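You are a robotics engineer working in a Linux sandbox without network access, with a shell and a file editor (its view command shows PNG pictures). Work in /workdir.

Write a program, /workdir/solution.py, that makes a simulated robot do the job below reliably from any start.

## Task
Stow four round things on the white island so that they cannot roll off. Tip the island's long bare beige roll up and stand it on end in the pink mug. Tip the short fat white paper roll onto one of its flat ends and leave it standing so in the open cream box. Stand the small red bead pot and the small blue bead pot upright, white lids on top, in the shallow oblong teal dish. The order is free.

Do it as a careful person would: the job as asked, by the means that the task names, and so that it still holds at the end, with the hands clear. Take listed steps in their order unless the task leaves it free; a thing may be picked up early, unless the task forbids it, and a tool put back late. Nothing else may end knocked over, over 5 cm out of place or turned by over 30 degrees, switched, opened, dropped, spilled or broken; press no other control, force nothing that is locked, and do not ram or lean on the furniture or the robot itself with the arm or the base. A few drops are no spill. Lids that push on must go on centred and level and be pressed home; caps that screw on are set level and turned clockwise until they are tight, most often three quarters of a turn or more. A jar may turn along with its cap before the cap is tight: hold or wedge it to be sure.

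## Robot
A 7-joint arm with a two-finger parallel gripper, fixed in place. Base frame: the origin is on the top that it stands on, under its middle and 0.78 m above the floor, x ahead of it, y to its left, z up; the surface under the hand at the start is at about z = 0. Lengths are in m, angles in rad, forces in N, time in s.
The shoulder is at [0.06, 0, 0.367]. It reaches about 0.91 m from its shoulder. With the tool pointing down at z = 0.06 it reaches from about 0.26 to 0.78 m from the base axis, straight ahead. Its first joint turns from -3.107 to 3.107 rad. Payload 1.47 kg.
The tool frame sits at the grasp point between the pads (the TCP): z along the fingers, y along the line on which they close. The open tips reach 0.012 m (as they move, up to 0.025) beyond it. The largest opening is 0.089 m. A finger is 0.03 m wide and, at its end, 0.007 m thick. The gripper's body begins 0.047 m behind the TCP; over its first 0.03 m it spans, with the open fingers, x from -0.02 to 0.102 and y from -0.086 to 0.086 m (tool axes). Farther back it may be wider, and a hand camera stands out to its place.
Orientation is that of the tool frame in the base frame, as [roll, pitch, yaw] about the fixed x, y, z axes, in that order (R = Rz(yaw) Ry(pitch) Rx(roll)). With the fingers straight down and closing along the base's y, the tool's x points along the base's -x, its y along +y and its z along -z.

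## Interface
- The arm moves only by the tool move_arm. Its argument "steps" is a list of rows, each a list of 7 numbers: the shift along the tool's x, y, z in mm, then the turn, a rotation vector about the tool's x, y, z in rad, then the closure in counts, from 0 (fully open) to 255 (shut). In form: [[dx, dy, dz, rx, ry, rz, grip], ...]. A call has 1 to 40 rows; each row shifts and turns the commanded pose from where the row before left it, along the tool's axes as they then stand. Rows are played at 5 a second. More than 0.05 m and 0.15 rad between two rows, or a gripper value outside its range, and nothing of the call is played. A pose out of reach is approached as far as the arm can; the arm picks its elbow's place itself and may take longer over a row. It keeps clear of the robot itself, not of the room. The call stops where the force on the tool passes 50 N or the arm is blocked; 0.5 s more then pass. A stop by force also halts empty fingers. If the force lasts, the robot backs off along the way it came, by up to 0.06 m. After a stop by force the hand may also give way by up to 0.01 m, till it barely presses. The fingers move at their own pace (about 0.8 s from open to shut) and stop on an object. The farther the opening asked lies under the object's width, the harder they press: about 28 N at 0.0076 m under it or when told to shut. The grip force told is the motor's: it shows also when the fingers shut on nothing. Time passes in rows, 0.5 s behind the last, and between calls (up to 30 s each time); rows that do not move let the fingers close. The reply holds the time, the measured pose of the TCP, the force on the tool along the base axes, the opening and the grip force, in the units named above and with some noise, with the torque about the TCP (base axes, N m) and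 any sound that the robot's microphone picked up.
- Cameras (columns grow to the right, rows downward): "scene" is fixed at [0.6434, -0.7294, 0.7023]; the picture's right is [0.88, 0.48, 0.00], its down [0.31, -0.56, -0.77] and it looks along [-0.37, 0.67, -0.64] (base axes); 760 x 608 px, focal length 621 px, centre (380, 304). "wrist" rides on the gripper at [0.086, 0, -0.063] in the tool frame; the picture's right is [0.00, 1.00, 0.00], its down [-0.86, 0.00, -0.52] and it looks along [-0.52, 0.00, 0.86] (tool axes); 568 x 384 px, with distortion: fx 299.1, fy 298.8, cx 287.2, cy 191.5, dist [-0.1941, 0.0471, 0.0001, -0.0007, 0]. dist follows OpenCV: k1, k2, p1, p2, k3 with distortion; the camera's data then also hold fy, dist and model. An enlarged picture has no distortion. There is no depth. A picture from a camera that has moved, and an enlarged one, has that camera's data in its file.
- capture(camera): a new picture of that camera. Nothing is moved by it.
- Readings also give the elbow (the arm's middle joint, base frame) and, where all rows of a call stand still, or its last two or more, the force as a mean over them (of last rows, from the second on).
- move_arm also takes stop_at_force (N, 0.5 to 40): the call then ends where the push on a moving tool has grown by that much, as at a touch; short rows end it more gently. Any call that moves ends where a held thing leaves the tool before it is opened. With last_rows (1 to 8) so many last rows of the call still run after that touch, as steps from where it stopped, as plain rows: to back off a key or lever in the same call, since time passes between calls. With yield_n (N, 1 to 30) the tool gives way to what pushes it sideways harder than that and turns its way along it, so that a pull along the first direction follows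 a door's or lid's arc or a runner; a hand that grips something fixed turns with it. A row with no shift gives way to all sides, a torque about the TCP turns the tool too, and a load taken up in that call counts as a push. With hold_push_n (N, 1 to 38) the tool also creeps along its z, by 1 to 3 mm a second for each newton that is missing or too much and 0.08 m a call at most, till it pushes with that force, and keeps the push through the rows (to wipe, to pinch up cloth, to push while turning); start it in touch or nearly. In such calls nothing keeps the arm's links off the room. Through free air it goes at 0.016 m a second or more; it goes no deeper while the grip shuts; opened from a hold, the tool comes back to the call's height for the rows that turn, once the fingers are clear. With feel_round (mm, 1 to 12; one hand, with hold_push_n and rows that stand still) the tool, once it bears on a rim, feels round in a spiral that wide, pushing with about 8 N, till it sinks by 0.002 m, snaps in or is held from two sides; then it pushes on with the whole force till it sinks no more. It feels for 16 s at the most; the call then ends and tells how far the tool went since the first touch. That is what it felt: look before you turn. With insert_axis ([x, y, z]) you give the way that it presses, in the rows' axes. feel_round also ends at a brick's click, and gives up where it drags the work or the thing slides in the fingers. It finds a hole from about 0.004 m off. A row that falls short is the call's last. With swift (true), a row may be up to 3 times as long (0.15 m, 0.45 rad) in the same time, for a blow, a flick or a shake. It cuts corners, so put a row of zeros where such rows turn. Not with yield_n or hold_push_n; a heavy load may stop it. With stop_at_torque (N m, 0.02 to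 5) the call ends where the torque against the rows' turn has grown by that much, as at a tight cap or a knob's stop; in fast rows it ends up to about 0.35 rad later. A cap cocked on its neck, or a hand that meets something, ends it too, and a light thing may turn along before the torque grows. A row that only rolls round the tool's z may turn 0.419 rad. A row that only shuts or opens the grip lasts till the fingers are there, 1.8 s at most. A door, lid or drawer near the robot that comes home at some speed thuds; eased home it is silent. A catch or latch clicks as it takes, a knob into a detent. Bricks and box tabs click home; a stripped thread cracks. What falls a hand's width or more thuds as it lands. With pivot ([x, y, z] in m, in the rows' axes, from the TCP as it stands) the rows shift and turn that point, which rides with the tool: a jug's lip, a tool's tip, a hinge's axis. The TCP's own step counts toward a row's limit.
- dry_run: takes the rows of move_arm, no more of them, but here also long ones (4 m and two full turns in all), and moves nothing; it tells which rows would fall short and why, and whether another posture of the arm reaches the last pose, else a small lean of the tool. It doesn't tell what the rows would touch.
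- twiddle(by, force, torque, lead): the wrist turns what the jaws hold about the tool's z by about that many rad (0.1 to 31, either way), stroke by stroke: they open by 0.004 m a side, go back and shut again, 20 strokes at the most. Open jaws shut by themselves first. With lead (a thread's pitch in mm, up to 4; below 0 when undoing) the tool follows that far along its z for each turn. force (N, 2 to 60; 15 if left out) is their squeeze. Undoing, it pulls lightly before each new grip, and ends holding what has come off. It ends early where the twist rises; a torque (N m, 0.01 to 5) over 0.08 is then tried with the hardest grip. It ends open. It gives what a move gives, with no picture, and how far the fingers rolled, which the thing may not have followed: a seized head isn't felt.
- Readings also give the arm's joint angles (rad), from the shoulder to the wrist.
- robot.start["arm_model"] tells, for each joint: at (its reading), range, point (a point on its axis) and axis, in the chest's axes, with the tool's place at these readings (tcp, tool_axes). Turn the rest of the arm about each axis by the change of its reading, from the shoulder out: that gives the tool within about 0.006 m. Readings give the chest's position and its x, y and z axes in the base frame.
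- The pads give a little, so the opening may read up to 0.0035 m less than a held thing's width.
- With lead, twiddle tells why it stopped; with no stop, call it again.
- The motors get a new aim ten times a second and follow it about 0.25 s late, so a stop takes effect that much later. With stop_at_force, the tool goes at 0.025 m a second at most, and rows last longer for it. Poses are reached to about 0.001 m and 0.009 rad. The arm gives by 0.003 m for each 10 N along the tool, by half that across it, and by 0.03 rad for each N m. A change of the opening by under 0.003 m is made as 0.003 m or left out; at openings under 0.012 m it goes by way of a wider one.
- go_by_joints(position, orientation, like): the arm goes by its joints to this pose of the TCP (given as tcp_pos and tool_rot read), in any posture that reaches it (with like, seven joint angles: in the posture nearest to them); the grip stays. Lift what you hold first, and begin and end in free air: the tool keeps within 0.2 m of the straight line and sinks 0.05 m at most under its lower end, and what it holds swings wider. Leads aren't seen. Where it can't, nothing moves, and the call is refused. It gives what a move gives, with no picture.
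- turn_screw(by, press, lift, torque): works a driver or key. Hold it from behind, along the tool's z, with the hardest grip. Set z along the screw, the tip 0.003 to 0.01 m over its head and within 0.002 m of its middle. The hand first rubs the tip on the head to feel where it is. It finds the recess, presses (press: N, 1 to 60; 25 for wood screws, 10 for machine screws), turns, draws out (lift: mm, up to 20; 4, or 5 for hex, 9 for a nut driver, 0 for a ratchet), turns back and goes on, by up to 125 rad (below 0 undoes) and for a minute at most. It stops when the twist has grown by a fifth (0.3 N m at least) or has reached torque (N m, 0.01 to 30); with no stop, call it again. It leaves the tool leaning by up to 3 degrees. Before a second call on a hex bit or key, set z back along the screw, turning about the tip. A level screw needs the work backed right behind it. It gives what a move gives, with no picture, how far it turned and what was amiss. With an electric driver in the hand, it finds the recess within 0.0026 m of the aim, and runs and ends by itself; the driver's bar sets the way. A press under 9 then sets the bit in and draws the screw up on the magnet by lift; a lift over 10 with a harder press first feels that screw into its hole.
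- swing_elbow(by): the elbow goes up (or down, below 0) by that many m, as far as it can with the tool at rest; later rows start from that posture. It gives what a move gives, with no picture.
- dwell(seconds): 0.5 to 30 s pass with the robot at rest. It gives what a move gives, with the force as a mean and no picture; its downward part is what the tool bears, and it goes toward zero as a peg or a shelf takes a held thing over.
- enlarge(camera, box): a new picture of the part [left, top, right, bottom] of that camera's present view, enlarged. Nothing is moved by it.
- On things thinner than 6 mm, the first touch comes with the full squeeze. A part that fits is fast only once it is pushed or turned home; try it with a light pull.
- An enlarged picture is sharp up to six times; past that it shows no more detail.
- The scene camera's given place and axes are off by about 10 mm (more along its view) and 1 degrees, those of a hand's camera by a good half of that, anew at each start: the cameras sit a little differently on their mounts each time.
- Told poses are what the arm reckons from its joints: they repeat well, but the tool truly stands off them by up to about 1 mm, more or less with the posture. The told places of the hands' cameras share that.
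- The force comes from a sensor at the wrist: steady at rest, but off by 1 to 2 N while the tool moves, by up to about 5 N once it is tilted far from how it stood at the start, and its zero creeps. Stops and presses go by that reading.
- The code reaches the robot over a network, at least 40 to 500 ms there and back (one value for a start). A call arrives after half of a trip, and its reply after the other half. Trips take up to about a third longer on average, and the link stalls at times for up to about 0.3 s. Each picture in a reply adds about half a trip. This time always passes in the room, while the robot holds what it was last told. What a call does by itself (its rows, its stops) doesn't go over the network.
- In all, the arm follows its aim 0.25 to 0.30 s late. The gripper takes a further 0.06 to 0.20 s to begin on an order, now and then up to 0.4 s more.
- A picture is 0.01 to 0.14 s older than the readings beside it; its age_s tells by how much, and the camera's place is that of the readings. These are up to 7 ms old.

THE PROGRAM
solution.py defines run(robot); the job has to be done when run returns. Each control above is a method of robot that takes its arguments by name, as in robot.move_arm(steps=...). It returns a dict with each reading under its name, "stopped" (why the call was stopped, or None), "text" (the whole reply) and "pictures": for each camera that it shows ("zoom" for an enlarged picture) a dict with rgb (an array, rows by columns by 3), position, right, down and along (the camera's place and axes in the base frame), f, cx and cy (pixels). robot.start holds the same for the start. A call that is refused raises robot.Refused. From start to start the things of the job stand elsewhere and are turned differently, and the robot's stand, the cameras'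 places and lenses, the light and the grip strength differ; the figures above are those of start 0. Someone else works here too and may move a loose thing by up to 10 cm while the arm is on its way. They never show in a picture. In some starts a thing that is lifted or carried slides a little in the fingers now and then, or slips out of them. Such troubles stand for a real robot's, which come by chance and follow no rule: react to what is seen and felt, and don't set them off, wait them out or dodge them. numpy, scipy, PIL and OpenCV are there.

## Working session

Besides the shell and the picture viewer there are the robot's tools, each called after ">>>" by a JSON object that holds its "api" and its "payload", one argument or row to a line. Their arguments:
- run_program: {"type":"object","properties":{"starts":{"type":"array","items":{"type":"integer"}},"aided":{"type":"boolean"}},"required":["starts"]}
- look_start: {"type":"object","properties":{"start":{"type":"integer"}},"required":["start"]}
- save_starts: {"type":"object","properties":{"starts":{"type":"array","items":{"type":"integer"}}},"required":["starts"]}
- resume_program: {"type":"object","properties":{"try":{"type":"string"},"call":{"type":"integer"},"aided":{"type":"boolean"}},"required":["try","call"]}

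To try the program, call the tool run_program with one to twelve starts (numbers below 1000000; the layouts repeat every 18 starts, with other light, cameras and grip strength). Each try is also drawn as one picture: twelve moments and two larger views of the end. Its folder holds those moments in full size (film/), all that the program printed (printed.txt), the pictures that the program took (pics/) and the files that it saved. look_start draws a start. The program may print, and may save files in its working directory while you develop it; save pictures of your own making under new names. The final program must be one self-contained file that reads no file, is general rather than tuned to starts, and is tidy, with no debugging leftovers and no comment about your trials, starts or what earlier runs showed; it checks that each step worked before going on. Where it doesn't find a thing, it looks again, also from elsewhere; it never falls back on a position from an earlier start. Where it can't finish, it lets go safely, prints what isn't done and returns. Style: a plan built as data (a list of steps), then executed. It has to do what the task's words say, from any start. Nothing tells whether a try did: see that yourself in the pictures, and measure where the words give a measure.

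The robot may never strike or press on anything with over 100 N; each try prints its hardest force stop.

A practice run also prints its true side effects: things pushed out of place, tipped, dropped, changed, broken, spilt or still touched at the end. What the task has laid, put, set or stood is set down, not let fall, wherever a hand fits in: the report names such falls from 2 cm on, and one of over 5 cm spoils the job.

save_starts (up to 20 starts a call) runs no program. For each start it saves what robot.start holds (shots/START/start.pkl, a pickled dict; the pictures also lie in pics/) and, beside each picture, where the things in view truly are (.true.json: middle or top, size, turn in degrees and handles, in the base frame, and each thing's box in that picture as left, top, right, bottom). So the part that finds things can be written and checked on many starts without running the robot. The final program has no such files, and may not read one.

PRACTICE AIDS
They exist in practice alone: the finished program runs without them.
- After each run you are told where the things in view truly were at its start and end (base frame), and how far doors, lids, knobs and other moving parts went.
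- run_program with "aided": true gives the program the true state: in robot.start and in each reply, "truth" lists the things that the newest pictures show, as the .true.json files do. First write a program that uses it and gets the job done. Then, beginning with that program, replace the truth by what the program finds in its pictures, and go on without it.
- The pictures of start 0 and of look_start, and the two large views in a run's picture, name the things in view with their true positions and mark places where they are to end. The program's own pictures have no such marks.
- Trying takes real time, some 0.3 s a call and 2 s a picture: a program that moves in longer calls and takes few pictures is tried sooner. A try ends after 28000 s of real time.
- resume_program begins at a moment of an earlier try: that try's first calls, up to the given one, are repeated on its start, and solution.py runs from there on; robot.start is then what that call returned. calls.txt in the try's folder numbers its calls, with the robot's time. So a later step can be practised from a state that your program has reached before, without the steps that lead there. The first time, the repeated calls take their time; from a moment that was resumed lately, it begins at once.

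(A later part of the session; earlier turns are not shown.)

```bash
cd /workdir && sed -n 900,1400p solution.py
```

```text
                         np.column_stack([normals[k], 0 * z]))
            if part.edged:
                fine = shape.outline(64)[0]
                way, ahead = fine - eye[:, None, :2], -eye[:, None, :2]
                bearing = np.arctan2(ahead[..., 0] * way[..., 1] - ahead[..., 1] * way[..., 0], dot(ahead, way))
                outside = facing.any(axis=1, keepdims=True)
                for k in (bearing.argmin(axis=1), bearing.argmax(axis=1)):
                    u, v, shows = located(np.dstack(np.broadcast_arrays(fine[k, :1], fine[k, 1:], heights)))
                    add_edge(u, v, shows, *np.gradient([u, v], axis=2), height / levels, outside, outside)
        return sums, sums[:, 0, 0] / np.maximum(whole, 1e-6)

    def judge(self, poses, blur=0.0, count=24):
        """For each pose, how well the picture fits it (0 to 1) and how much that counts (0 to 1)."""
        sums, share = self.match(poses, blur, count)
        shown, matches = sums[:, 0] + 1e-6, sums[:, 1]
        edges = np.clip(matches[:, 0] / shown[:, 0] + 0.03, 0, 1)
        own, other = matches[:, 1] / shown[:, 1], (matches[:, 2] + 2) / (shown[:, 2] + 2)
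        fit, weight = 1.5 * edges, share ** 2 * np.minimum(shown[:, 0] / 150, 1)
        if self.kind.parts[0].side == "white":
            return fit * own * (0.4 + 0.6 * other), weight
        coloured = shown[:, 1] / (shown[:, 1] + 12 + 0.03 * shown[:, 2])
        fit += coloured * (own * (0.4 + 0.9 * edges) - fit)
        return fit * (0.4 + 0.6 * other) * matches[:, 3] / shown[:, 3], weight * (0.3 + 0.7 * coloured)


POOR_FIT, FAIR_FIT = 0.1, 0.25
SEARCH_POSES = 50000


def evidence(sights, poses, blur=0.0, count=24, limits=None):
    """How much the pictures speak for each pose (above 0) or against it. Each counts by its limit at most."""
    total = np.zeros(len(poses))
    for sight, limit in zip(sights, limits or [1] * len(sights)):
        u, v, depth = sight.picture.project(poses[:, :3, 3])
        near = np.flatnonzero((depth > 0.04) & (np.abs(u - sight.picture.centre[0]) < 0.65 * sight.picture.size[1])
                              & (np.abs(v - sight.picture.centre[1]) < 0.7 * sight.picture.size[0]))
        for some in np.array_split(near, len(near) // 1500 + 1) if len(near) else []:
            fit, weight = sight.judge(poses[some], blur, count)
            total[some] += np.minimum(weight, limit) * (fit - (POOR_FIT if blur else FAIR_FIT))
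    return total


def weights(sights, pose):
    return [sight.judge(pose[None])[1][0] for sight in sights]


def mean_fit(sights, pose):
    """How well the pictures fit a pose, and how many pictures' worth of the thing they would show."""
    fits, shares = np.array([sight.judge(pose[None]) for sight in sights])[..., 0].T
    return fits @ shares / (shares.sum() + 1e-6), shares.sum()


def nudged(pose, twists):
    """A pose, shifted by twists[:, :3] and turned about its own origin by twists[:, 3:]."""
    poses = shifted(pose, twists[:, :3])
    poses[:, :3, :3] = Rotation.from_rotvec(twists[:, 3:]).as_matrix() @ pose[:3, :3]
    return poses


def sliding(kind, by):
    """The twists by which a thing that rests on a level top is uncertain, if its place is so by a length."""
    return np.diag([by, by, 0, 0, 0, by / max(kind.body.half_x, kind.body.high)])[[0, 1, 5]]


def tumbling(kind, by):
    """The same for a thing that may rest any way on anything."""
    return np.diag([by] * 3 + [by / kind.body.high] * 3)


def pivoting(pose, about, axis, angle):
    """The twist that turns a pose by an angle about an axis through a point."""
    return np.concatenate([np.cross(angle * axis, pose[:3, 3] - about), angle * axis])


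def refined(sights, pose, freedom, seed=0):
    """The pose that fits best within a few times the twists that are the rows of freedom, and its evidence."""
    rng, size = np.random.default_rng(seed), norm(freedom[:, :3]).max()
    middle, spread = np.zeros(len(freedom)), np.eye(len(freedom))
    limits = weights(sights, pose)
    for k in range(7):
        tries = rng.multivariate_normal(middle, spread, 16 * len(freedom))
        tries[0] = middle
        blur = 0.6 * size * 0.5 ** k
        scores = evidence(sights, nudged(pose, tries @ freedom), blur, limits=limits) - 0.004 * dot(tries, tries)
        best = tries[np.argsort(-scores)[:len(tries) // 6]]
        middle = np.average(best, axis=0, weights=np.arange(len(best), 0, -1))
        spread = 0.7 * np.cov(best.T) + 0.25 * spread
    poses = nudged(pose, middle[None] @ freedom)
    if sights[0].kind.handle:
        poses = nudged(poses[0], np.outer(np.linspace(0, 2 * np.pi, 60, endpoint=False), [0, 0, 0, *UP]))
    scores = evidence(sights, poses)
    return poses[np.argmax(scores)], scores.max()


def resting_poses(kind, way, step):
    """A thing's poses at the origin of a level top, standing, lying or upside down, step apart at its rim."""
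    body = kind.body
    if way == "lying":
        period, radius = (2 if kind.has_lid else 1) * np.pi, body.high
    else:
        period, radius = (0 if kind.handle else kind.period), body.half_x
    headings = turned(EAST, UP, np.linspace(0, period, int(period * radius / step) + 1, endpoint=False))
    if way == "lying":
        return pose_of(body.corner * UP, UP, headings)
    return pose_of(body.high * UP, headings, UP if way == "standing" else -UP)


def search(sights, places, ways, most=6):
    """The poses, best first and with their evidence, at which a thing may rest near some of these places."""
    kind, found = sights[0].kind, []
    step, body = kind.search_step, kind.parts[0]
    for way in ways:
        rests = resting_poses(kind, way, step)
        likely, times = np.zeros(len(places)), np.full(len(places), 0.5)
        for sight in sights:
            u, v, depth = sight.picture.project(places + rests[0, :3, 3])
            scale = sight.picture.focal[0] / np.median(np.abs(depth))
            shows = (sight.picture.read(sight.depths, u, v) > depth) & (depth > 0)
            colour = sight.picture.read(sight.blurred_maps(0.008 * scale)[body.side], u, v)
            edges = sight.picture.read(blurred(norm(sight.blurred_maps(1.4)[edges_of(body)]), 0.015 * scale), u, v)
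            likely, times = likely + shows * colour * np.minimum(edges / 0.1, 1), times + shows
        likely /= times
        chosen = [k for k in np.argsort(-likely)[:SEARCH_POSES // len(rests)] if likely[k] > 0.03]
        poses = shifted(rests, places[chosen, None]).reshape(-1, 4, 4)
        scores = evidence(sights, poses, 0.4 * step, 12)
        for _ in range(most if len(poses) else 0):
            best = poses[np.argmax(scores)]
            if found and scores.max() < 0.2 * max(score for _, score in found):
                break
            scores[norm(poses[:, :3, 3] - best[:3, 3]) < 0.04] = -np.inf
            found.append(refined(sights, best, sliding(kind, 0.6 * step)))
    return sorted(found, key=lambda item: -item[1])


# ---------------------------------------------------------------------------------------------- the model of the island

WORK_RADIUS = 1.05
CAMERA_DOUBT = {"scene": [0.012, 0.012, 0.02, 0.02, 0.02, 0.02], "wrist": [0.006, 0.006, 0.01, 0.012, 0.012, 0.012]}


def places_near(middle, radius, step):
    x, y = grid_of(*[np.arange(-radius, radius, step)] * 2)
    places = np.column_stack([x + middle[0], y + middle[1], 0 * x])
    return places[(np.hypot(x, y) < radius) & (norm(places) < WORK_RADIUS) & (norm(places) > 0.13)]


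def usual_way(name):
    return "lying" if "roll" in name else "standing"


def tilt(a, b):
    return norm(np.cross(a[:3, 2], b[:3, 2]))


def apart(kind, a, b):
    """How far a thing's ends or corners move from one pose to another."""
    turn = 0
    if kind.period and not kind.handle:
        turn = abs(np.sin(angle_about(UP, a[:3, 0], b[:3, 0]) * np.pi / kind.period)) * kind.period / np.pi
    return norm((a - b)[:3, 3]) + kind.reach * (tilt(a, b) + turn)


def cells_of(points):
    return np.clip(np.rint((points - MAP_LOW) / CELL).astype(np.int32)[..., :2], 0, np.subtract(MAP_SHAPE[:2], 1))


def points_of(cells):
    return np.float32(MAP_LOW + CELL * cells)


def outside_of(places):
    """For each cell of the map, how far it lies outside the area between these places and the robot."""
    area = np.ones(MAP_SHAPE[:2], np.uint8)
    cv2.fillConvexPoly(area, cv2.convexHull(cells_of(np.vstack([places, np.zeros(3)]))[:, ::-1].copy()), 0)
    return CELL * ndimage.distance_transform_edt(area)


def unseen_heights(places):
    """How high things are taken to stand where no picture has shown them: higher away from the work."""
    near = (outside_of(places) < 0.22) | (outside_of(np.zeros((1, 3))) < 0.38)
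    return np.where(near, UNSEEN_NEAR, UNSEEN_FAR)


def heights_in(volume):
    """How high something is proven to stand at each place, and how high it may. The volume holds 0 for a free cell,
    else 1 more than its witnesses. Nothing floats: a cell counts near a column, or as a low part that juts out."""
    levels = CELL * (np.arange(MAP_SHAPE[2], dtype=np.float32) + 0.5)
    columns = (levels * np.logical_and.accumulate(volume > 0, axis=2)).max(axis=2)
    held_up = levels <= ndimage.maximum_filter(columns, 7)[..., None]
    jutting = (volume > 3) & (levels < 0.15)
    attached = ndimage.binary_propagation(columns > 0.05, np.ones((3, 3)), jutting.any(axis=2) | (columns > 0))
    sure = ((volume > 2) & held_up) | (jutting & attached[..., None])
    return (levels * sure).max(axis=2), (levels * (sure | ((volume > 0) & held_up))).max(axis=2)


class World:
    """Where the things are, as the pictures show it."""

    def __init__(self, space):
        self.space, self.things = space, space.things
        self.corrections = {camera: np.eye(4) for camera in CAMERA_DOUBT}
        self.bare = np.zeros(MAP_SHAPE[:2], bool)
        self.doubted = set()

    def knows(self, name):
        return name in self.things and name not in self.doubted

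    def balls(self, but=None):
        skins = [moved_balls(pose, skin_balls(KINDS[name], 0.006))
                 for name, pose in self.things.items() if name != but and self.knows(name)]
        return np.vstack([np.zeros((0, 4))] + skins)

    @property
    def places(self):
        return np.array([pose[:3, 3] for pose in self.things.values()]).reshape(-1, 3)

    def sights(self, name, pictures):
        others = self.balls(but=name)
        return [Sight(picture, KINDS[name], others) for picture in pictures]

    def find(self, name, pictures, ways, middle=(0, 0), radius=WORK_RADIUS, least=0.3):
        """The best pose of a thing in these pictures, or None if they do not speak for it enough."""
        sights, places = self.sights(name, pictures), places_near(middle, radius, KINDS[name].search_step)
        for pose, score in search(sights, places, ways, 6 if radius > 0.2 else 3):
            if score > least and mean_fit(sights, pose)[0] > (0.45 if "white" in KINDS[name].colours else 0.35):
                return pose
        return None

    def trusts(self, picture):
        """Whether a picture's camera is known well enough to match it with others."""
        return picture.camera == "wrist" or not np.allclose(self.corrections["scene"], np.eye(4))

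    def glimpse(self, name, pictures):
        """A first guess at a thing's pose, from single pictures."""
        poses = (self.find(name, [picture], [usual_way(name)], least=0.05) for picture in pictures)
        return next((pose for pose in poses if pose is not None), None)

    def seek(self, name, pictures):
        """Searches the pictures for a thing, unless they bear out well where it is thought to be."""
        if name in self.things:
            fit, weight = mean_fit(self.sights(name, pictures), self.things[name])
            if fit > 0.52 and weight > 2:
                return
            del self.things[name]
        pose = self.find(name, pictures, [usual_way(name)], least=0.15)
        if pose is not None:
            self.things[name] = pose

    def best_near(self, name, pictures, freedom, sizes):
        """The pose near a thing's present one that fits best, slid along its axis or within ever larger multiples
        of some freedom. Also that fit, or None if the pictures do not show the place."""
        kind, sights, old = KINDS[name], self.sights(name, pictures), self.things[name]
        best, (fit, weight) = old, mean_fit(sights, old)
        if weight < 0.15:
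            return old, None
        starts, most = [(old, size) for size in sizes], max(fit + 0.02, 0.2)
        if name == self.space.held:
            slid = shifted(old, np.outer(np.arange(-0.8, 0.8, 0.004 / kind.body.high) * kind.body.high, old[:3, 2]))
            starts.insert(1, (slid[np.argmax(evidence(sights, slid, 0.002, limits=weights(sights, old)))], 1))
        for seed, (start, size) in enumerate(starts):
            pose = refined(sights, refined(sights, start, size * freedom, seed)[0], 0.5 * freedom, seed)[0]
            new_fit = mean_fit(sights, pose)[0]
            merit = new_fit - 0.1 * np.tanh(apart(kind, old, pose) / 0.015) - 0.04 * tilt(old, pose) / kind.reach
            if merit > most:
                best, fit, most = pose, new_fit, merit
            if fit > 0.72:
                break
        return best, fit

    def settle(self, name, pictures):
        """Fits a thing that may rest on others or lean. Tells whether the pictures bear it out."""
        kind = KINDS[name]
        freedom = (sliding if kind.hollow else tumbling)(kind, 0.003)
        self.things[name], fit = self.best_near(name, pictures, freedom, (1, 3, 60 * kind.reach))
        return fit is None or fit > 0.35

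    def in_hand(self, name, pictures, tool):
        """The pose of a thing that may have slid or swivelled between the pads. The hand's camera tells depth
        poorly, so small changes are believed only in part."""
        (x, y, z, tcp), old = tool[:3].T, self.things[name]
        freedom = np.array([np.pad(0.003 * x, (0, 3)), np.pad(0.003 * z, (0, 3)), pivoting(old, tcp, y, 0.05)])
        seen = self.best_near(name, pictures, freedom, (1, 2, 3, 4, 6))[0]
        belief = 1 - 1 / (1 + (apart(KINDS[name], old, seen) / 0.008) ** 2)
        return nudged(old, belief * np.hstack([(seen - old)[:3, 3], turn_between(old, seen)])[None])[0]

    def contents(self, container):
        return [step["thing"] for step in PLAN if step["into"] == container and self.is_stowed(**step)]

    def is_stowed(self, thing, into):
        """Whether a thing stands on its end on the floor of a container, by where both were last seen."""
        return self.knows(thing) and self.knows(into) and thing != self.space.held and self.stands_in(thing, into)

    def stands_in(self, thing, into):
        kind, hollow, pose = KINDS[thing], KINDS[into].hollow, np.linalg.inv(self.things[into]) @ self.things[thing]
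        axis = pose[:3, 2] * (1 if kind.has_lid else np.sign(pose[2, 2]))
        foot = pose[:3, 3] - kind.body.high * axis
        inside = replace(hollow, low=-1).distance(foot) < 0.009 - kind.body.corner
        most_lean = 0.45 if kind.reach > 0.1 else 0.25
        return bool(inside and abs(foot[2] - hollow.low) < 0.014 and axis[2] > np.cos(most_lean))

    def recheck(self, name, pictures, closely=False):
        """Follows a thing that new pictures show elsewhere. Tells whether they show it (True), show that it is
        gone (False) or do not tell (None)."""
        kind, old, sights = KINDS[name], self.things[name], self.sights(name, pictures)
        old_fit, weight = mean_fit(sights, old)
        if weight < 0.25 or (old_fit > 0.55 and not closely):
            return None if weight < 0.25 else True
        pose = refined(sights, old, sliding(kind, 0.005))[0]
        if mean_fit(sights, pose)[0] < 0.55:
            way = "lying" if abs(old[2, 2]) < 0.7 else "standing"
            other = self.find(name, pictures, [way], old[:2, 3], 0.15, evidence(sights, pose[None])[0].clip(0) + 0.12)
            pose = pose if other is None else other
        fit = mean_fit(sights, pose)[0]
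        if fit > 0.4 and (fit > old_fit + 0.02 if closely else fit > old_fit + 0.12 and apart(kind, old, pose) > 0.008):
            for thing in self.contents(name):
                self.things[thing] = shifted(self.things[thing], pose[:3, 3] - old[:3, 3])
            self.things[name] = pose
        return bool(fit > 0.33)

    def calibrate(self, pictures):
        """Corrects the cameras' mounts and the things' places so that all pictures agree."""
        names, sightings = list(self.things), []
        for index, name in enumerate(names):
            kind, pose = KINDS[name], self.things[name]
            for sight in self.sights(name, pictures):
                if not self.trusts(sight.picture):
                    seen = self.find(name, [sight.picture], [usual_way(name)], pose[:2, 3], 0.15, 0.05)
                else:
                    seen = refined([sight], pose, sliding(kind, 0.008))[0] if sight.judge(pose[None])[1] > 0.2 else None
                if seen is not None:
                    fit, weight = sight.judge(seen[None])
                    if fit > 0.4 and weight > 0.3:
                        sightings.append((index, sight.picture, np.ravel(sight.picture.project(seen[:3, 3])[:2])))
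        places = np.array([self.things[name][:3, 3] for name in names])
        doubts = np.array(list(CAMERA_DOUBT.values()))

        def misses(x):
            for camera, twist in zip(CAMERA_DOUBT, x[:12].reshape(2, 6) * doubts):
                self.corrections[camera] = nudged(np.eye(4), twist[None])[0]
            moved = places + np.pad(0.02 * x[12:].reshape(-1, 2), ((0, 0), (0, 1)))
            off = np.reshape([picture.project(moved[index])[:2] - seen for index, picture, seen in sightings], (-1, 2))
            return np.concatenate([(off / (1 + dot(off, off)[:, None] / softness ** 2) ** 0.35).ravel(), 0.5 * x])

        x = np.zeros(12 + 2 * len(names))
        for softness in (30, 6, 1.5):
            x = least_squares(misses, x).x
        misses(x)
        for name, shift in zip(names, 0.02 * x[12:].reshape(-1, 2)):
            pose = shifted(self.things[name], [*shift, 0])
            self.things[name] = refined(self.sights(name, pictures), pose, sliding(KINDS[name], 0.004))[0]

    def free_depths(self, picture):
        """How far each pixel's ray is free: to the bare top, or to a known thing that shows its own colours.
        Also the pixels that show something unknown."""
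        depths, fitting = picture.robot_depths, picture.colour("grey") + (picture.rgb.max(axis=-1) < 70)
        for name, pose in self.things.items():
            own = picture.depths(moved_balls(pose, skin_balls(KINDS[name], 0.006)))
            colours = sum(picture.colour(colour) for colour in KINDS[name].colours)
            depths, fitting = np.minimum(depths, own), np.where(own < depths, colours, fitting)
        bare = picture.bare_top()
        free = np.where(np.where(depths < FAR, fitting > 0.3, bare), depths, 0).astype(np.float32)
        return cv2.erode(free, disc(3)), ~bare & (cv2.erode(depths, disc(3)) == FAR)

    def carve(self, pictures, free_depths):
        """The cells of the map that no picture shows to be free, and that no known thing fills."""
        cells = np.indices(MAP_SHAPE, np.int16).reshape(3, -1).T
        for picture, free in zip(pictures, free_depths):
            kept = []
            for some in np.array_split(cells, 20):
                u, v, depth = picture.project(points_of(some))
                kept.append(some[(picture.read(free, u, v) < depth + CELL) | (depth < 0.02)])
            cells = np.vstack(kept)
        under_plate = replace(STAND[0][0], low=0), STAND[0][1]
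        solids = [(prism, shifted(np.eye(4), at)) for prism, at in [*STAND, under_plate]]
        solids += [(replace(KINDS[name], hollow=None), pose) for name, pose in self.things.items() if self.knows(name)]
        for solid, pose in solids:
            cells = cells[solid.distance(carried(np.float32(np.linalg.inv(pose)), points_of(cells))) > 1.2 * CELL]
        return cells

    def witnesses(self, cells, pictures, unknowns):
        """For each cell, in how many pictures something there hides a bit of the top that shows from elsewhere."""
        count = np.zeros(len(cells))
        for picture, unknown in zip(pictures, unknowns):
            ground = np.float32((picture.ground_points() - MAP_LOW) / CELL)
            bare = cv2.remap(np.float32(self.bare), ground[..., 1], ground[..., 0], cv2.INTER_LINEAR) > 0.9
            u, v, depth = picture.project(points_of(cells))
            count += (picture.read(cv2.dilate(np.float32(unknown & bare), disc(1)), u, v) > 0.5) & (depth > 0)
        return count

    def map_clutter(self, pictures, studied=()):
        """Maps how high other things may stand, by carving out all that the pictures show to be free.
        Of what is left, that counts as flat which has no witnesses although it was seen from three sides,
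        or from two near the studied places."""
        floor = MAP_LOW + CELL * np.stack([*np.indices(MAP_SHAPE[:2]), np.zeros(MAP_SHAPE[:2])], axis=-1)
        free_depths, unknowns = zip(*map(self.free_depths, pictures))
        self.bare, sides = np.zeros(MAP_SHAPE[:2], bool), np.zeros(MAP_SHAPE[:2] + (8,), bool)
        for picture, free in zip(pictures, free_depths):
            u, v, depth = picture.project(floor)
            self.bare |= (picture.read(free, u, v) > FAR - 0.1) & (depth > 0)
            side = np.floor(angle_about(UP, EAST, (picture.pose[:3, 3] - floor) * [1, 1, 0]) * 4 / np.pi) % 8
            sides |= (side[..., None] == np.arange(8)) & picture.shows(floor)[..., None]
        cells, volume = self.carve(pictures, free_depths), np.zeros(MAP_SHAPE, np.int8)
        volume[tuple(cells.T)] = 1 + self.witnesses(cells, pictures, unknowns)
        proven, possible = heights_in(volume)
        possible[tuple(cells_of(self.balls()[:, :3]).T)] = 0
        needed = 3 - np.any([norm(floor - place) < 0.3 for place in studied], axis=0)
        unseen = np.where(sides.sum(axis=-1) >= needed, 0, unseen_heights(self.places))
        near_proven = ndimage.maximum_filter(proven + 0.02 * (proven > 0), 7)
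        self.space.set_clutter(np.minimum(possible, np.maximum(near_proven, unseen)))


# ---------------------------------------------------------------------------------------------- planning a transfer

BACK_OFF = 0.09
SKEWS = (-0.7, -0.5, -0.25, 0, 0.25, 0.5, 0.7)


def release_gap(kind):
    return min(2 * kind.body.corner + 0.018, OPEN_GAP)


def shortfall(room, wanted):
    return np.maximum(1 - room / wanted, 0) ** 2


@cache
def holds_for(kind, skews=(0,)):
    """Ways to hold a round thing across its axis, square to the pads or askew between them: its poses in the
    tool's axes, and a cost for each."""
    radius, half = kind.body.corner, kind.body.high
    tip, stations = tip_reach(2 * radius), np.linspace(-0.3, 1, 6 if half > 0.1 else 4) * (half - 0.013)
    angle, along, depth, skew = grid_of(np.arange(36) * np.pi / 18, stations, [0.009, 0.013, 0.019], skews)
    axes = np.column_stack([np.cos(angle), np.tan(skew), np.sin(angle)]) * np.cos(skew)[:, None]
    holds = pose_of(np.outer(tip - depth, UP) - along[:, None] * axes, NORTH, axes)
    x, _, z = np.moveaxis(carried(holds, np.outer(np.arange(-half, half, 0.001), UP)), -1, 0)
    touch = 0.001 * ((np.abs(x) < PAD_HALF_WIDTH) & (z < tip) & (z > tip - PAD_LENGTH)).sum(axis=1)
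    hand = hand_balls(OPEN_GAP)
    room = (kind.distance(carried(np.linalg.inv(holds), hand[:, :3])) - hand[:, 3]).min(axis=1)
    wanted = min(OPEN_GAP / 2 - radius, 0.016)
    seen_end_on = ramp(np.abs(dot(axes, unit(HAND_CAMERA - holds[:, :3, 3]))), 0.92, 0.14)
    cost = (2 * shortfall(touch, 0.032) + shortfall(room, wanted) + 3 * np.abs(along) + 20 * (0.019 - depth)
            + 2 * np.abs(skew) + 0.8 * seen_end_on)
    good = (touch > 0.02) & (room > 0.005)
    return holds[good], cost[good]


def spun(poses, count, either_end=False):
    """A round thing's poses that are the same as these: turned about its axis, and maybe end for end."""
    poses = np.reshape(poses, (-1, 1, 4, 4))
    axes = poses[..., :3, 2]
    level = np.where(np.abs(axes[..., 2:]) > 0.95, poses[..., :3, 0], unit(np.cross(axes, UP)))
    headings = turned(level, axes, np.arange(count) * 2 * np.pi / count)
    return np.concatenate([pose_of(poses[..., :3, 3], headings, end * axes).reshape(-1, 4, 4)
                           for end in ((1, -1) if either_end else (1,))])


@dataclass
class Visit:
    """Where the hand takes or leaves a thing. Empty, it goes straight along its fingers from or to the posture
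    clear; loaded, it goes through the shifts in lift from or to the posture raised."""
    hold: np.ndarray
    thing: np.ndarray
    lift: np.ndarray
    clear: np.ndarray
    raised: np.ndarray
    gap: float
    cost: float

    @property
    def tool(self):
        return self.thing @ np.linalg.inv(self.hold)


def backed(tool, by=BACK_OFF):
    return shifted(tool, -by * tool[..., :3, 2])


class Site:
    """All visits of the hand to a thing that has one of some poses, narrowed down step by step."""

    def __init__(self, space, name, holds, poses, pose_costs, gap, lifts):
        self.space, self.name, self.holds, self.kind = space, name, holds, KINDS[name]
        self.empty, self.shut = hand_balls(gap), hand_balls(2 * self.kind.body.corner)
        self.gap, self.poses, self.lifts = gap, poses, np.asarray(lifts)
        self.hold, self.pose = grid_of(np.arange(len(holds)), np.arange(len(poses)))
        self.tool = poses[self.pose] @ np.linalg.inv(holds)[self.hold]
        self.cost = np.broadcast_to(pose_costs, len(poses))[self.pose] + 0.0
        self.keep((self.tool[:, 2, 2] < 0.2) & space.arm.may_reach(self.tool))
        both = np.float32(np.vstack([self.empty, self.shut]))
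        height = self.tool[:, 2, 3] + (np.float32(self.tool[:, 2, :3]) @ both[:, :3].T - both[:, 3]).min(axis=1)
        self.cost += 1.5 * shortfall(height, 0.009)
        self.keep(height > 0.003)

    def keep(self, which):
        self.hold, self.pose, self.tool, self.cost = (a[which] for a in (self.hold, self.pose, self.tool, self.cost))

    def cheapest(self):
        """For each hold, the least cost of a visit with it."""
        least = np.full(len(self.holds), np.inf)
        np.minimum.at(least, self.hold, self.cost)
        return least
```

```bash
cd /workdir && sed -n 1400,1921p solution.py
```

```text
        return least

    def room(self, poses, balls, **options):
        return self.space.least_room(poses, balls, ignore=[self.name], **options)

    def shun(self, tools):
        """Makes visits dearer that are like some which have failed."""
        for tool in tools:
            off = self.tool - tool
            self.cost += 2 * np.exp(-norm(off[:, :3, 3]) / 0.03 - norm(off[:, :3, 2]) / 0.4)
        return self

    def check_hand(self):
        """Keeps the visits at which the hand has room, on its way in too."""
        for back in (0, 0.02, 0.045, BACK_OFF):
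            room = self.room(backed(self.tool, back), self.empty, top=False)
            self.cost += (2 if back == 0 else 0.7) * shortfall(room, 0.02 + 0.15 * back)
            self.keep(room > 0.004 + 0.08 * back)
        return self

    def shortlist(self, now, rivals, rng, most=350):
        """Some visits that are cheap together with their hold's rivals, each with a free posture and its cost."""
        chosen = np.argsort(self.cost + rivals[self.hold] + rng.gumbel(size=len(self.cost)) * 0.4)[:1200]
        q, awkward = self.space.arm.postures(self.tool[chosen], now)
        awkward = (awkward + 0.15 * rng.random(awkward.shape)).reshape(len(chosen), 8, -1)
        q = q[np.arange(len(chosen))[:, None], awkward.argmin(axis=2) + np.arange(8) * awkward.shape[2]].reshape(-1, 7)
        chosen = np.repeat(chosen, 8)
        cost = self.cost[chosen] + awkward.min(axis=2).ravel()
        order = np.argsort(cost + rivals[self.hold[chosen]] + rng.gumbel(size=len(cost)) * 0.25)[:4 * most]
        order = order[np.isfinite(cost[order])]
        order = order[self.space.arm_room(q[order], self.empty)[0] > 0.012][:most]
        return chosen[order], q[order], cost[order]

    def lifted(self, q, tools, things, lift):
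        """The postures at the end of a lift; the room for the robot on the way, or 0; and the room for the load."""
        room, load_room = np.inf, np.inf
        for start, end in zip(np.vstack([np.zeros(3), lift]), lift):
            track, reached = self.space.arm.follow(q, shifted(tools, start), shifted(tools, end))
            q = track[:, -1]
            room = np.minimum(room, self.space.arm_room(q, self.shut)[0] * reached)
            for shift in np.linspace(start, end, int(norm(end - start) / 0.025) + 2)[1:]:
                room = np.minimum(room, self.room(shifted(tools, shift), self.shut) + 0.008)
                load_room = np.minimum(load_room, self.room(shifted(things, shift), thing_balls(self.kind), top=False))
        return q, room, load_room

    def visits(self, now, rivals, rng):
        """The visits from the shortlist that the whole arm can make, each with the number of its hold."""
        chosen, q, cost = self.shortlist(now, rivals, rng) if len(self.cost) else ([], None, None)
        if not len(chosen):
            return []
        tools, things, holds, found = self.tool[chosen], self.poses[self.pose[chosen]], self.hold[chosen], []
        out, reached = self.space.arm.follow(q, tools, backed(tools))
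        room_out = self.space.arm_room(out[:, ::3], self.empty)[0].min(axis=1) * reached
        for extra, lift in enumerate(self.lifts):
            raised, room, load_room = self.lifted(q, tools, things, lift)
            room = np.minimum(room, room_out)
            total = cost + 0.4 * extra + 2 * shortfall(room, 0.035) + 1.5 * shortfall(load_room, 0.012)
            for k in np.flatnonzero((room > 0.012) & (load_room > self.least_load_room)):
                visit = Visit(self.holds[holds[k]], things[k], lift, out[k, -1], raised[k], self.gap, total[k])
                found.append((holds[k], visit))
        return found


class Pick(Site):
    """Taking a thing up: straight, or first out from under something."""
    least_load_room, spare_gap = -0.003, 0.028

    def __init__(self, space, name, holds):
        kind, pose = KINDS[name], space.things[name]
        poses = spun(pose, 24 if abs(pose[2, 2]) > 0.95 else 60, not kind.has_lid)
        gap = min(2 * kind.body.corner + self.spare_gap, OPEN_GAP)
        super().__init__(space, name, holds, poses, 0, gap, self.ways_on(pose))

    @staticmethod
    def ways_on(pose):
        out = np.outer([0, 0.05, 0.05], unit(pose[:3, 3] * [1, 1, 0]))
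        return [np.outer([0.015, 0.03, 0.08], UP), np.outer([0.015, 0.015, 0.1], UP) + out]


class Drag(Pick):
    """Drawing a thing along the top towards the robot. A grip askew will do for that, and reaches farther."""
    spare_gap = OPEN_GAP

    @staticmethod
    def ways_on(pose):
        home = -unit(pose[:3, 3] * [1, 1, 0])
        return [np.outer([0, length], turned(home, UP, angle)) + 0.005 * UP
                for length in (0.11, 0.06) for angle in (0, -0.5, 0.5)]


class Put(Site):
    """Setting a thing down from straight above."""
    least_load_room = 0.005

    def __init__(self, space, name, holds, poses, costs, rise):
        super().__init__(space, name, holds, poses, costs, release_gap(KINDS[name]), [np.outer([0.015, rise], UP)])


def stowing_spots(space, name, into):
    """Where a thing's middle may be when it stands in a container: in the middle of that, or at either end of
    an oblong one. Also a cost for each spot."""
    hollow = KINDS[into].hollow
    x, y = grid_of([-0.04, 0.04], [-0.02, 0, 0.02]) if hollow.half_x > hollow.half_y else grid_of([0], [0])
    spots = np.column_stack([x, y, np.full(len(x), hollow.low + KINDS[name].body.high)])
    return carried(space.things[into], spots), 7 * np.abs(y)


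def stowing_site(space, name, into, holds):
    spots, costs = stowing_spots(space, name, into)
    poses = spun(pose_of(spots, EAST, UP), 24, len(holds) == 1 and not KINDS[name].has_lid)
    depth = KINDS[into].body.high - KINDS[into].hollow.low
    return Put(space, name, holds, poses, np.resize(np.repeat(costs, 24), len(poses)), depth + 0.045)


def resting_site(world, name, holds, rng):
    """Free places among the things, in easy reach, where a thing can be laid or stood to take it anew."""
    kind, space = KINDS[name], world.space
    spots = places_near((0, 0), 0.72, 0.02)
    cells = tuple(cells_of(spots).T)
    spots = spots[(outside_of(world.places)[cells] < 0.05) & (norm(spots) > 0.3)]
    lying = resting_poses(kind, "lying", kind.body.high * np.pi / 11.5)
    poses = shifted(lying, spots[:, None]).reshape(-1, 4, 4)
    if kind.reach < 0.1:
        poses = np.concatenate([poses, shifted(resting_poses(kind, "standing", 1), spots)])
    room = space.least_room(poses, thing_balls(kind), ignore=[name], top=False)
    standing, radius = poses[:, 2, 2] > 0.5, norm(poses[:, :3, 3])
    across = np.where(standing, 0, 1 - np.abs(dot(poses[:, :3, 2], poses[:, :3, 3])) / radius)
    costs = 4 * shortfall(room, 0.09) + 3 * np.abs(radius - 0.52) + 0.3 * across + 0.3 * rng.random(len(poses))
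    costs += np.where(world.bare[tuple(cells_of(poses[:, :3, 3]).T)], 0, 1) + np.where(standing, 0, 1)
    best = [k for mask in (standing, ~standing) for k in np.flatnonzero(mask)[np.argsort(costs[mask])[:6]]
            if room[k] > 0.02]
    if not best:
        raise Trouble("there is no free place to set it down")
    turns = [spun(poses[k], 24 if standing[k] else 2, not kind.has_lid) for k in best]
    return Put(space, name, holds, np.concatenate(turns), np.repeat(costs[best], [len(t) for t in turns]), 0.06)


def plan_transfer(space, pick, put, hold_costs, now, rng):
    """The cheapest pair of visits that takes a thing and leaves it at the other site, or None."""
    pick.keep(np.isfinite(pick.cost + put.cheapest()[pick.hold]))
    put.keep(np.isfinite(pick.check_hand().cheapest()[put.hold]))
    pick.keep(np.isfinite(put.check_hand().cheapest()[pick.hold]))
    for _ in range(3 if len(pick.cost) else 0):
        takes = pick.visits(now, hold_costs + put.cheapest(), rng)
        rivals = np.full(len(hold_costs), np.inf)
        for hold, visit in takes:
            rivals[hold] = min(rivals[hold], visit.cost + hold_costs[hold])
        leaves = put.visits(now, rivals, rng) if takes else []
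        pairs = [(hold_costs[hold] + take.cost + leave.cost + 0.2 * norm(take.raised - leave.raised), take, leave)
                 for hold, take in takes for same, leave in leaves if same == hold]
        for _, take, leave in sorted(pairs, key=lambda pair: pair[0])[:40:8]:
            hand = loaded_hand(pick.kind, take.hold)
            if space.holding(pick.name).route(take.raised, leave.raised, hand, rng) is not None:
                return take, leave
    return None


def plan_drag(space, name, now, rng):
    """The cheapest visit that draws a thing nearer, or None."""
    holds, costs = holds_for(KINDS[name], SKEWS)
    visits = Drag(space, name, holds).check_hand().visits(now, costs, rng)
    return min(visits, key=lambda item: costs[item[0]] + item[1].cost)[1] if visits else None


def plan_leaving(put, now, rng):
    """The cheapest visit that leaves a thing which is in the hand already, or None."""
    visits = [visit for _, visit in put.check_hand().visits(now, np.zeros(1), rng)]
    for visit in sorted(visits, key=lambda visit: visit.cost + 0.2 * norm(visit.raised - now))[:40:5]:
        if put.space.route(now, visit.raised, loaded_hand(put.kind, visit.hold), rng) is not None:
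            return visit
    return None


# ---------------------------------------------------------------------------------------------- looking

LARGE_THINGS, SMALL_THINGS = ("dish", "box", "mug", "long roll"), ("red pot", "blue pot", "paper roll")
ALL_WAYS = ("standing", "lying", "upside down")
ALBUM_SIZE = 20


class Eyes:
    """Takes pictures, chooses where to take them from, and brings the model of the island up to date."""

    def __init__(self, driver, world):
        self.driver, self.world, self.space, self.rng = driver, world, world.space, driver.rng
        self.gains = {camera: [] for camera in CAMERA_DOUBT}
        self.album = [self.picture(camera, driver.reading["pictures"][camera]) for camera in ("scene", "wrist")]
        self.mount = np.linalg.inv(driver.pose) @ self.album[1].told
        self.surveyed = False

    def picture(self, camera, data):
        links = self.space.arm.body(self.driver.joints)[1]
        hand = moved_balls(self.driver.pose, hand_balls(self.driver.gap))
        self.gains[camera].append(white_balance(data["rgb"]))
        usual = np.median(self.gains[camera], axis=0)
        gains = np.clip(self.gains[camera][-1], 0.98 * usual, 1.02 * usual)
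        return Picture(camera, data, gains, np.vstack([links, hand]), self.world.corrections)

    def take(self, camera):
        return self.picture(camera, self.driver.robot.capture(camera=camera)["pictures"][camera])

    def look(self):
        return [self.take("scene"), self.take("wrist")]

    def in_view(self, points):
        """Which points, given in its own axes, the hand's camera shows past the fingers and what they hold."""
        balls = moved_balls(np.linalg.inv(self.mount), self.driver.hand)
        centres, radii = np.split(balls[balls[:, 2] > 0.03], [3], axis=1)
        grazing = np.sqrt(np.maximum(dot(centres, centres) - (radii[:, 0] + 0.005) ** 2, 0))
        hidden = (unit(points) @ centres.T > grazing).any(axis=-1)
        return (np.abs(points[..., :2]) < points[..., 2:] * [0.85, 0.52]).all(axis=-1) & ~hidden

    def viewpoints(self, aims, earlier, count=800):
        """Postures from which the hand's camera shows these points; those first that add most to earlier pictures."""
        rng, arm, hand = self.rng, self.space.arm, self.driver.hand
        scatter = 0.22 if self.space.held else 0.08
        targets = aims[rng.integers(len(aims), size=count)] + rng.normal(size=(count, 3)) * [scatter, scatter, 0]
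        sides, rights = (turned(EAST, UP, rng.uniform(-np.pi, np.pi, count)) for _ in range(2))
        back = turned(UP, sides, rng.uniform(0.1, 0.75, count))
        cameras = pose_of(targets + back * rng.uniform(0.4, 0.6, (count, 1)), rights, -back)
        tools = cameras @ np.linalg.inv(self.mount)
        good = arm.may_reach(tools) & (self.space.least_room(tools, hand) > 0.07) & (tools[:, 2, 2] < -0.5)
        cameras, tools = cameras[good], tools[good]
        if not good.any():
            return []
        local = carried(np.linalg.inv(cameras), aims)
        shown, depth = self.in_view(local), local[..., 2]
        rays = unit(cameras[:, None, :3, 3] - aims)
        for length in np.arange(0.02, 0.3, 0.02):
            shown &= STAND[0][0].distance(aims + length * rays - STAND[0][1]) > 0.01
        novelty, times = np.full(shown.shape, 0.7), np.ones(len(aims))
        for picture in earlier:
            seen = picture.shows(aims)
            angle = np.arccos(np.clip(dot(rays, unit(picture.pose[:3, 3] - aims)), -1, 1))
            novelty, times = np.where(seen, np.minimum(novelty, angle), novelty), times + seen
        gain = (shown * novelty / times * 0.55 / np.maximum(depth, 0.55)).sum(axis=1)
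        q, awkward = arm.postures(tools, self.driver.joints)
        q, score = q[np.arange(len(q)), awkward.argmin(axis=1)], gain / (gain.max() + 1e-9) - 0.5 * awkward.min(axis=1)
        best = [k for k in np.argsort(-score)[:12] if np.isfinite(score[k])]
        return [q[k] for k in best if self.space.arm_room(q[k], hand)[0] > 0.04]

    def tour(self, aims, count, earlier=()):
        """Pictures of some points from several new sides, and then one of the scene."""
        pictures = []
        for _ in range(count):
            for posture in self.viewpoints(aims, [*earlier, *pictures])[:4]:
                route = self.space.route(self.driver.joints, posture, self.driver.hand, self.rng)
                if route is not None and self.driver.reach(posture):
                    pictures.append(self.take("wrist"))
                    break
        pictures.append(self.take("scene"))
        self.album = (self.album + pictures)[-ALBUM_SIZE:]
        return pictures

    def survey(self):
        """Finds all things, calibrates the cameras and maps the clutter."""
        world, things = self.world, self.world.things
        glimpses = {name: world.glimpse(name, self.album) for name in KINDS if name != "paper roll"}
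        aims = np.array([pose[:3, 3] for pose in glimpses.values() if pose is not None] + [[0.5, 0, 0]])
        self.space.set_clutter(unseen_heights(aims))
        self.driver.slide(shifted(self.driver.pose, max(UNSEEN_NEAR + 0.1 - self.driver.pose[2, 3], 0) * UP))
        for tour in range(4):
            self.tour(aims, 4, self.album)
            for names in (LARGE_THINGS, SMALL_THINGS):
                for name in names:
                    world.seek(name, [picture for picture in self.album if world.trusts(picture)])
                world.calibrate(self.album)
            missing = [name for name in KINDS if name not in things]
            if tour and not missing:
                break
            aims = np.vstack([world.places, places_near((0.35, 0), 0.55, 0.22)]) if missing else world.places
        world.map_clutter(self.album)
        self.surveyed = True

    def remap(self, names):
        """Looks round some things from further sides, and maps the clutter anew."""
        places = np.array([self.world.things[name][:3, 3] for name in names])
        aims = (places[:, None] + turned(0.08 * EAST, UP, np.arange(4) * np.pi / 2)).reshape(-1, 3)
        self.follow(self.tour(aims, 3, self.album))
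        self.world.map_clutter(self.album, places)

    def follow(self, pictures, closely=None):
        """Checks all things against new pictures."""
        for name in self.world.things:
            shown = None if name == self.space.held else self.world.recheck(name, pictures, name == closely)
            if shown is not None:
                (self.world.doubted.discard if shown else self.world.doubted.add)(name)

    def hunt(self, name):
        """Looks for a thing that is not where it was: first near that place, then all over."""
        world, pictures, ways = self.world, [], ["standing"] if KINDS[name].hollow else ALL_WAYS
        last = world.things[name][:3, 3] * [1, 1, 0] if name in world.things else 0.5 * EAST
        for radius, step, count in ((0.2, 0.13, 2), (0.5, 0.25, 3), (2 * WORK_RADIUS, 0.3, 4)):
            pictures += self.tour(np.vstack([last, places_near(last, radius, step)]), count, pictures)
            pose = world.find(name, pictures, ways, last, radius + 0.1, least=0.12)
            if pose is not None:
                world.things[name] = pose
                pictures += self.tour(pose[None, :3, 3], 2, pictures)
            if name in world.things and world.settle(name, pictures):
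                world.doubted.discard(name)
                self.follow(pictures)
                return
        raise Impasse(f"the {name} is nowhere to be seen")


# ---------------------------------------------------------------------------------------------- doing the job

ATTEMPTS, ROUNDS = 6, 3
OVERTRAVEL = 0.025


def brought_along(tool, old, new):
    """A tool's pose, moved as a round thing has moved from one pose to another."""
    turn = np.cross(old[:3, 2], new[:3, 2]) * np.sign(old[:3, 2] @ new[:3, 2])
    same = nudged(old, np.hstack([new[:3, 3] - old[:3, 3], turn])[None])[0]
    return same @ np.linalg.inv(old) @ tool


class Job:
    """Carries out the steps of the plan."""

    def __init__(self, robot):
        self.space = Space(Arm(robot.start))
        self.world, self.driver = World(self.space), Driver(robot, self.space)
        self.eyes, self.things, self.rng = Eyes(self.driver, self.world), self.space.things, self.driver.rng
        self.mishaps, self.failed = (Trouble, robot.Refused), []

    @property
    def undone(self):
        return [step for step in PLAN if not self.world.is_stowed(**step)]

    def carry_out(self, thing, into):
        for _ in range(ATTEMPTS):
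            try:
                self.locate(thing, into)
                if self.world.is_stowed(thing, into):
                    return
                for move, details in self.plan(thing, into):
                    move(thing, **details)
            except self.mishaps as mishap:
                print(f"{thing}: {mishap}")
                self.recover(thing)
                if isinstance(mishap, Impasse):
                    return

    def locate(self, *names):
        for name in names:
            if not self.world.knows(name):
                self.eyes.hunt(name)

    def plan(self, name, into):
        """The moves that stow a thing; or else those that bring it to where it can be taken better."""
        holds, costs = holds_for(KINDS[name])
        for target in (into, into, None):
            pick, put = Pick(self.space, name, holds).shun(self.failed), self.site(name, target, holds)
            visits = plan_transfer(self.space, pick, put, costs, self.driver.joints, self.rng)
            if visits:
                return [(self.take, {"visit": visits[0]}), (self.leave, {"into": into, "visit": target and visits[1]})]
            if target:
                self.eyes.remap([name, into])
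                self.locate(name, into)
        visit = plan_drag(self.space, name, self.driver.joints, self.rng)
        if visit is None:
            raise Impasse("the hand finds no way to take it")
        return [(self.drag, {"visit": visit})]

    def site(self, name, into, holds):
        put = stowing_site(self.space, name, into, holds) if into else resting_site(self.world, name, holds, self.rng)
        return put.shun(self.failed)

    def still_serves(self, name, visit, tool):
        """Whether a visit can be made as planned with the tool at a slightly different pose."""
        near = norm((tool - visit.tool)[:3, 3]) < 0.015 and norm(turn_between(tool, visit.tool)) < 0.1
        way_in = backed(tool, np.array([[0], [0.03]]))
        return near and self.space.least_room(way_in, hand_balls(visit.gap), ignore=[name]).min() > 0.001

    def seize(self, name, visit, leeway):
        """Goes to a thing, looks at it from near by and once more between the fingers, and grips it.
        The fingers may stay wider than the thing by the leeway. Gives the tool's pose."""
        driver, kind, planned = self.driver, KINDS[name], self.things[name]
        driver.grip(visit.gap)
        driver.travel(visit.clear)
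        self.eyes.follow(self.eyes.look(), closely=name)
        seen = self.things[name]
        tool = brought_along(visit.tool, planned, seen)
        if not (self.world.knows(name) and self.still_serves(name, visit, tool)):
            raise Trouble("it is not where it was")
        driver.slide(backed(tool))
        if driver.slide(tool, 0.005, stop_at_force=5):
            self.withdraw(visit, "the hand has met something on its way in")
        self.eyes.follow(self.eyes.look())
        if apart(kind, seen, self.things[name]) > 0.012:
            self.withdraw(visit, "it is not between the fingers")
        driver.grip(0)
        if not -0.006 < driver.gap - 2 * kind.body.corner < leeway:
            self.withdraw(visit, "the fingers have not closed on it")
        self.world.doubted.discard(name)
        return tool

    def take(self, name, visit):
        tool = self.seize(name, visit, 0.004)
        self.driver.carry(name, tool @ visit.hold)
        for shift in visit.lift:
            self.driver.slide(shifted(tool, shift), 0.008)

    def drag(self, name, visit):
        tool = self.seize(name, visit, 0.03)
        self.driver.slide(shifted(tool, visit.lift[-1]), 0.005, stop_at_force=8)
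        self.driver.slide(shifted(self.driver.pose, -visit.lift[0]), 0.002, stop_at_force=4)
        self.things[name] = shifted(self.things[name], (self.driver.pose - tool)[:3, 3] * [1, 1, 0])
        self.back_off(visit.gap)
        self.eyes.follow(self.eyes.look(), closely=name)

    def withdraw(self, visit, why):
        self.failed.append(visit.tool)
        self.back_off(visit.gap)
        self.eyes.follow(self.eyes.look())
        raise Trouble(why)

    def back_off(self, gap):
        self.driver.grip(gap)
        self.driver.slide(backed(self.driver.pose), 0.005, stop_at_force=8)

    def look_loaded(self, closely=None):
        """Sees how the held thing sits in the fingers, and where the others are."""
        pictures, name = self.eyes.look(), self.space.held
        self.driver.carry(name, self.world.in_hand(name, pictures, self.driver.pose))
        self.eyes.follow(pictures, closely)

    def aim(self, name, into, visit):
        """The tool's pose that brings the thing, as it is held now, to the spot that is nearest to the planned one."""
        shifts = stowing_spots(self.space, name, into)[0] - visit.thing[:3, 3] if into else np.zeros((1, 3))
        return shifted(visit.thing, min(shifts, key=norm)) @ np.linalg.inv(self.driver.hold)

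    def leave(self, name, into=None, visit=None):
        """Sets the held thing down in a container; or at a free place, if none is named or it can't be reached."""
        driver = self.driver
        self.look_loaded()
        for _ in range(ATTEMPTS):
            self.locate(into or name)
            if visit is None or not self.still_serves(name, visit, self.aim(name, into, visit)):
                visit = plan_leaving(self.site(name, into, driver.hold[None]), driver.joints, self.rng)
            if visit is None:
                into = None
                continue
            driver.travel(visit.raised)
            self.look_loaded(closely=into)
            tool = self.aim(name, into, visit)
            if not (self.world.knows(into or name) and self.still_serves(name, visit, tool)):
                continue
            driver.slide(shifted(tool, visit.lift[-1]), 0.008)
            if self.lower(name, tool) and self.rests(name, into, visit):
                self.things[name] = shifted(visit.thing, (self.things[name] - visit.thing)[:3, 3] * [1, 1, 0])
                self.back_off(visit.gap)
                pictures = self.eyes.look()
                self.world.settle(name, pictures)
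                self.eyes.follow(pictures)
                return
            self.failed.append(visit.tool)
            driver.slide(shifted(driver.pose, (tool[2, 3] + visit.lift[-1, 2] - driver.pose[2, 3]) * UP), 0.008)
        raise Trouble("the hand finds no way to set it down")

    def lower(self, name, tool):
        """Goes down to about this pose, and tells whether the held thing has touched down.
        If it has not, it must sit higher in the fingers than was thought."""
        touched = (self.driver.slide(shifted(tool, 0.012 * UP), 0.005, stop_at_force=4)
                   or self.driver.slide(shifted(tool, -OVERTRAVEL * UP), 0.001, stop_at_force=3))
        if not touched:
            self.driver.carry(name, shifted(self.things[name], OVERTRAVEL * UP))
        return bool(touched)

    def rests(self, name, into, visit):
        """Whether the held thing, having touched down, is seen to rest as planned. A touch that has come a little
        early means that it has slid down between the pads."""
        early = self.things[name][2, 3] - visit.thing[2, 3]
        if early > min(KINDS[name].body.high, 0.06):
            return False
        self.driver.carry(name, shifted(self.things[name], -early * UP))
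        self.look_loaded()
        if into:
            return self.world.stands_in(name, into) and (early < 0.012 or self.world.knows(into))
        return self.things[name][2, 3] - visit.thing[2, 3] < 0.014

    def let_go(self, name):
        """Lowers the held thing where it is till it touches down, and leaves it there."""
        self.driver.slide(shifted(self.driver.pose, -self.things[name][2, 3] * UP), 0.005, stop_at_force=4)
        self.back_off(release_gap(KINDS[name]))
        self.world.doubted.add(name)

    def recover(self, name):
        """Gets the hand empty after a mishap."""
        for remedy in (self.leave, self.let_go):
            try:
                if self.space.held:
                    remedy(name)
            except self.mishaps as mishap:
                print(f"{name}: {mishap}")
        if self.driver.closure == 255 and not self.space.held:
            self.world.doubted.add(name)
            self.things[name] = shifted(self.things[name], (KINDS[name].body.corner - self.things[name][2, 3]) * UP)
            self.driver.grip(OPEN_GAP)

    def inspect(self):
        """Looks at everything from above, with the hand clear."""
        self.eyes.follow(self.eyes.tour(self.world.places, 2))


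def run(robot):
    job = Job(robot)
    for _ in range(ROUNDS):
        try:
            if not job.eyes.surveyed:
                job.eyes.survey()
            for step in job.undone:
                job.carry_out(**step)
            job.inspect()
        except job.mishaps as mishap:
            print(f"interrupted: {mishap}")
        if not job.undone:
            break
    for step in job.undone:
        print(f"not done: the {step['thing']} does not stand in the {step['into']}")
```

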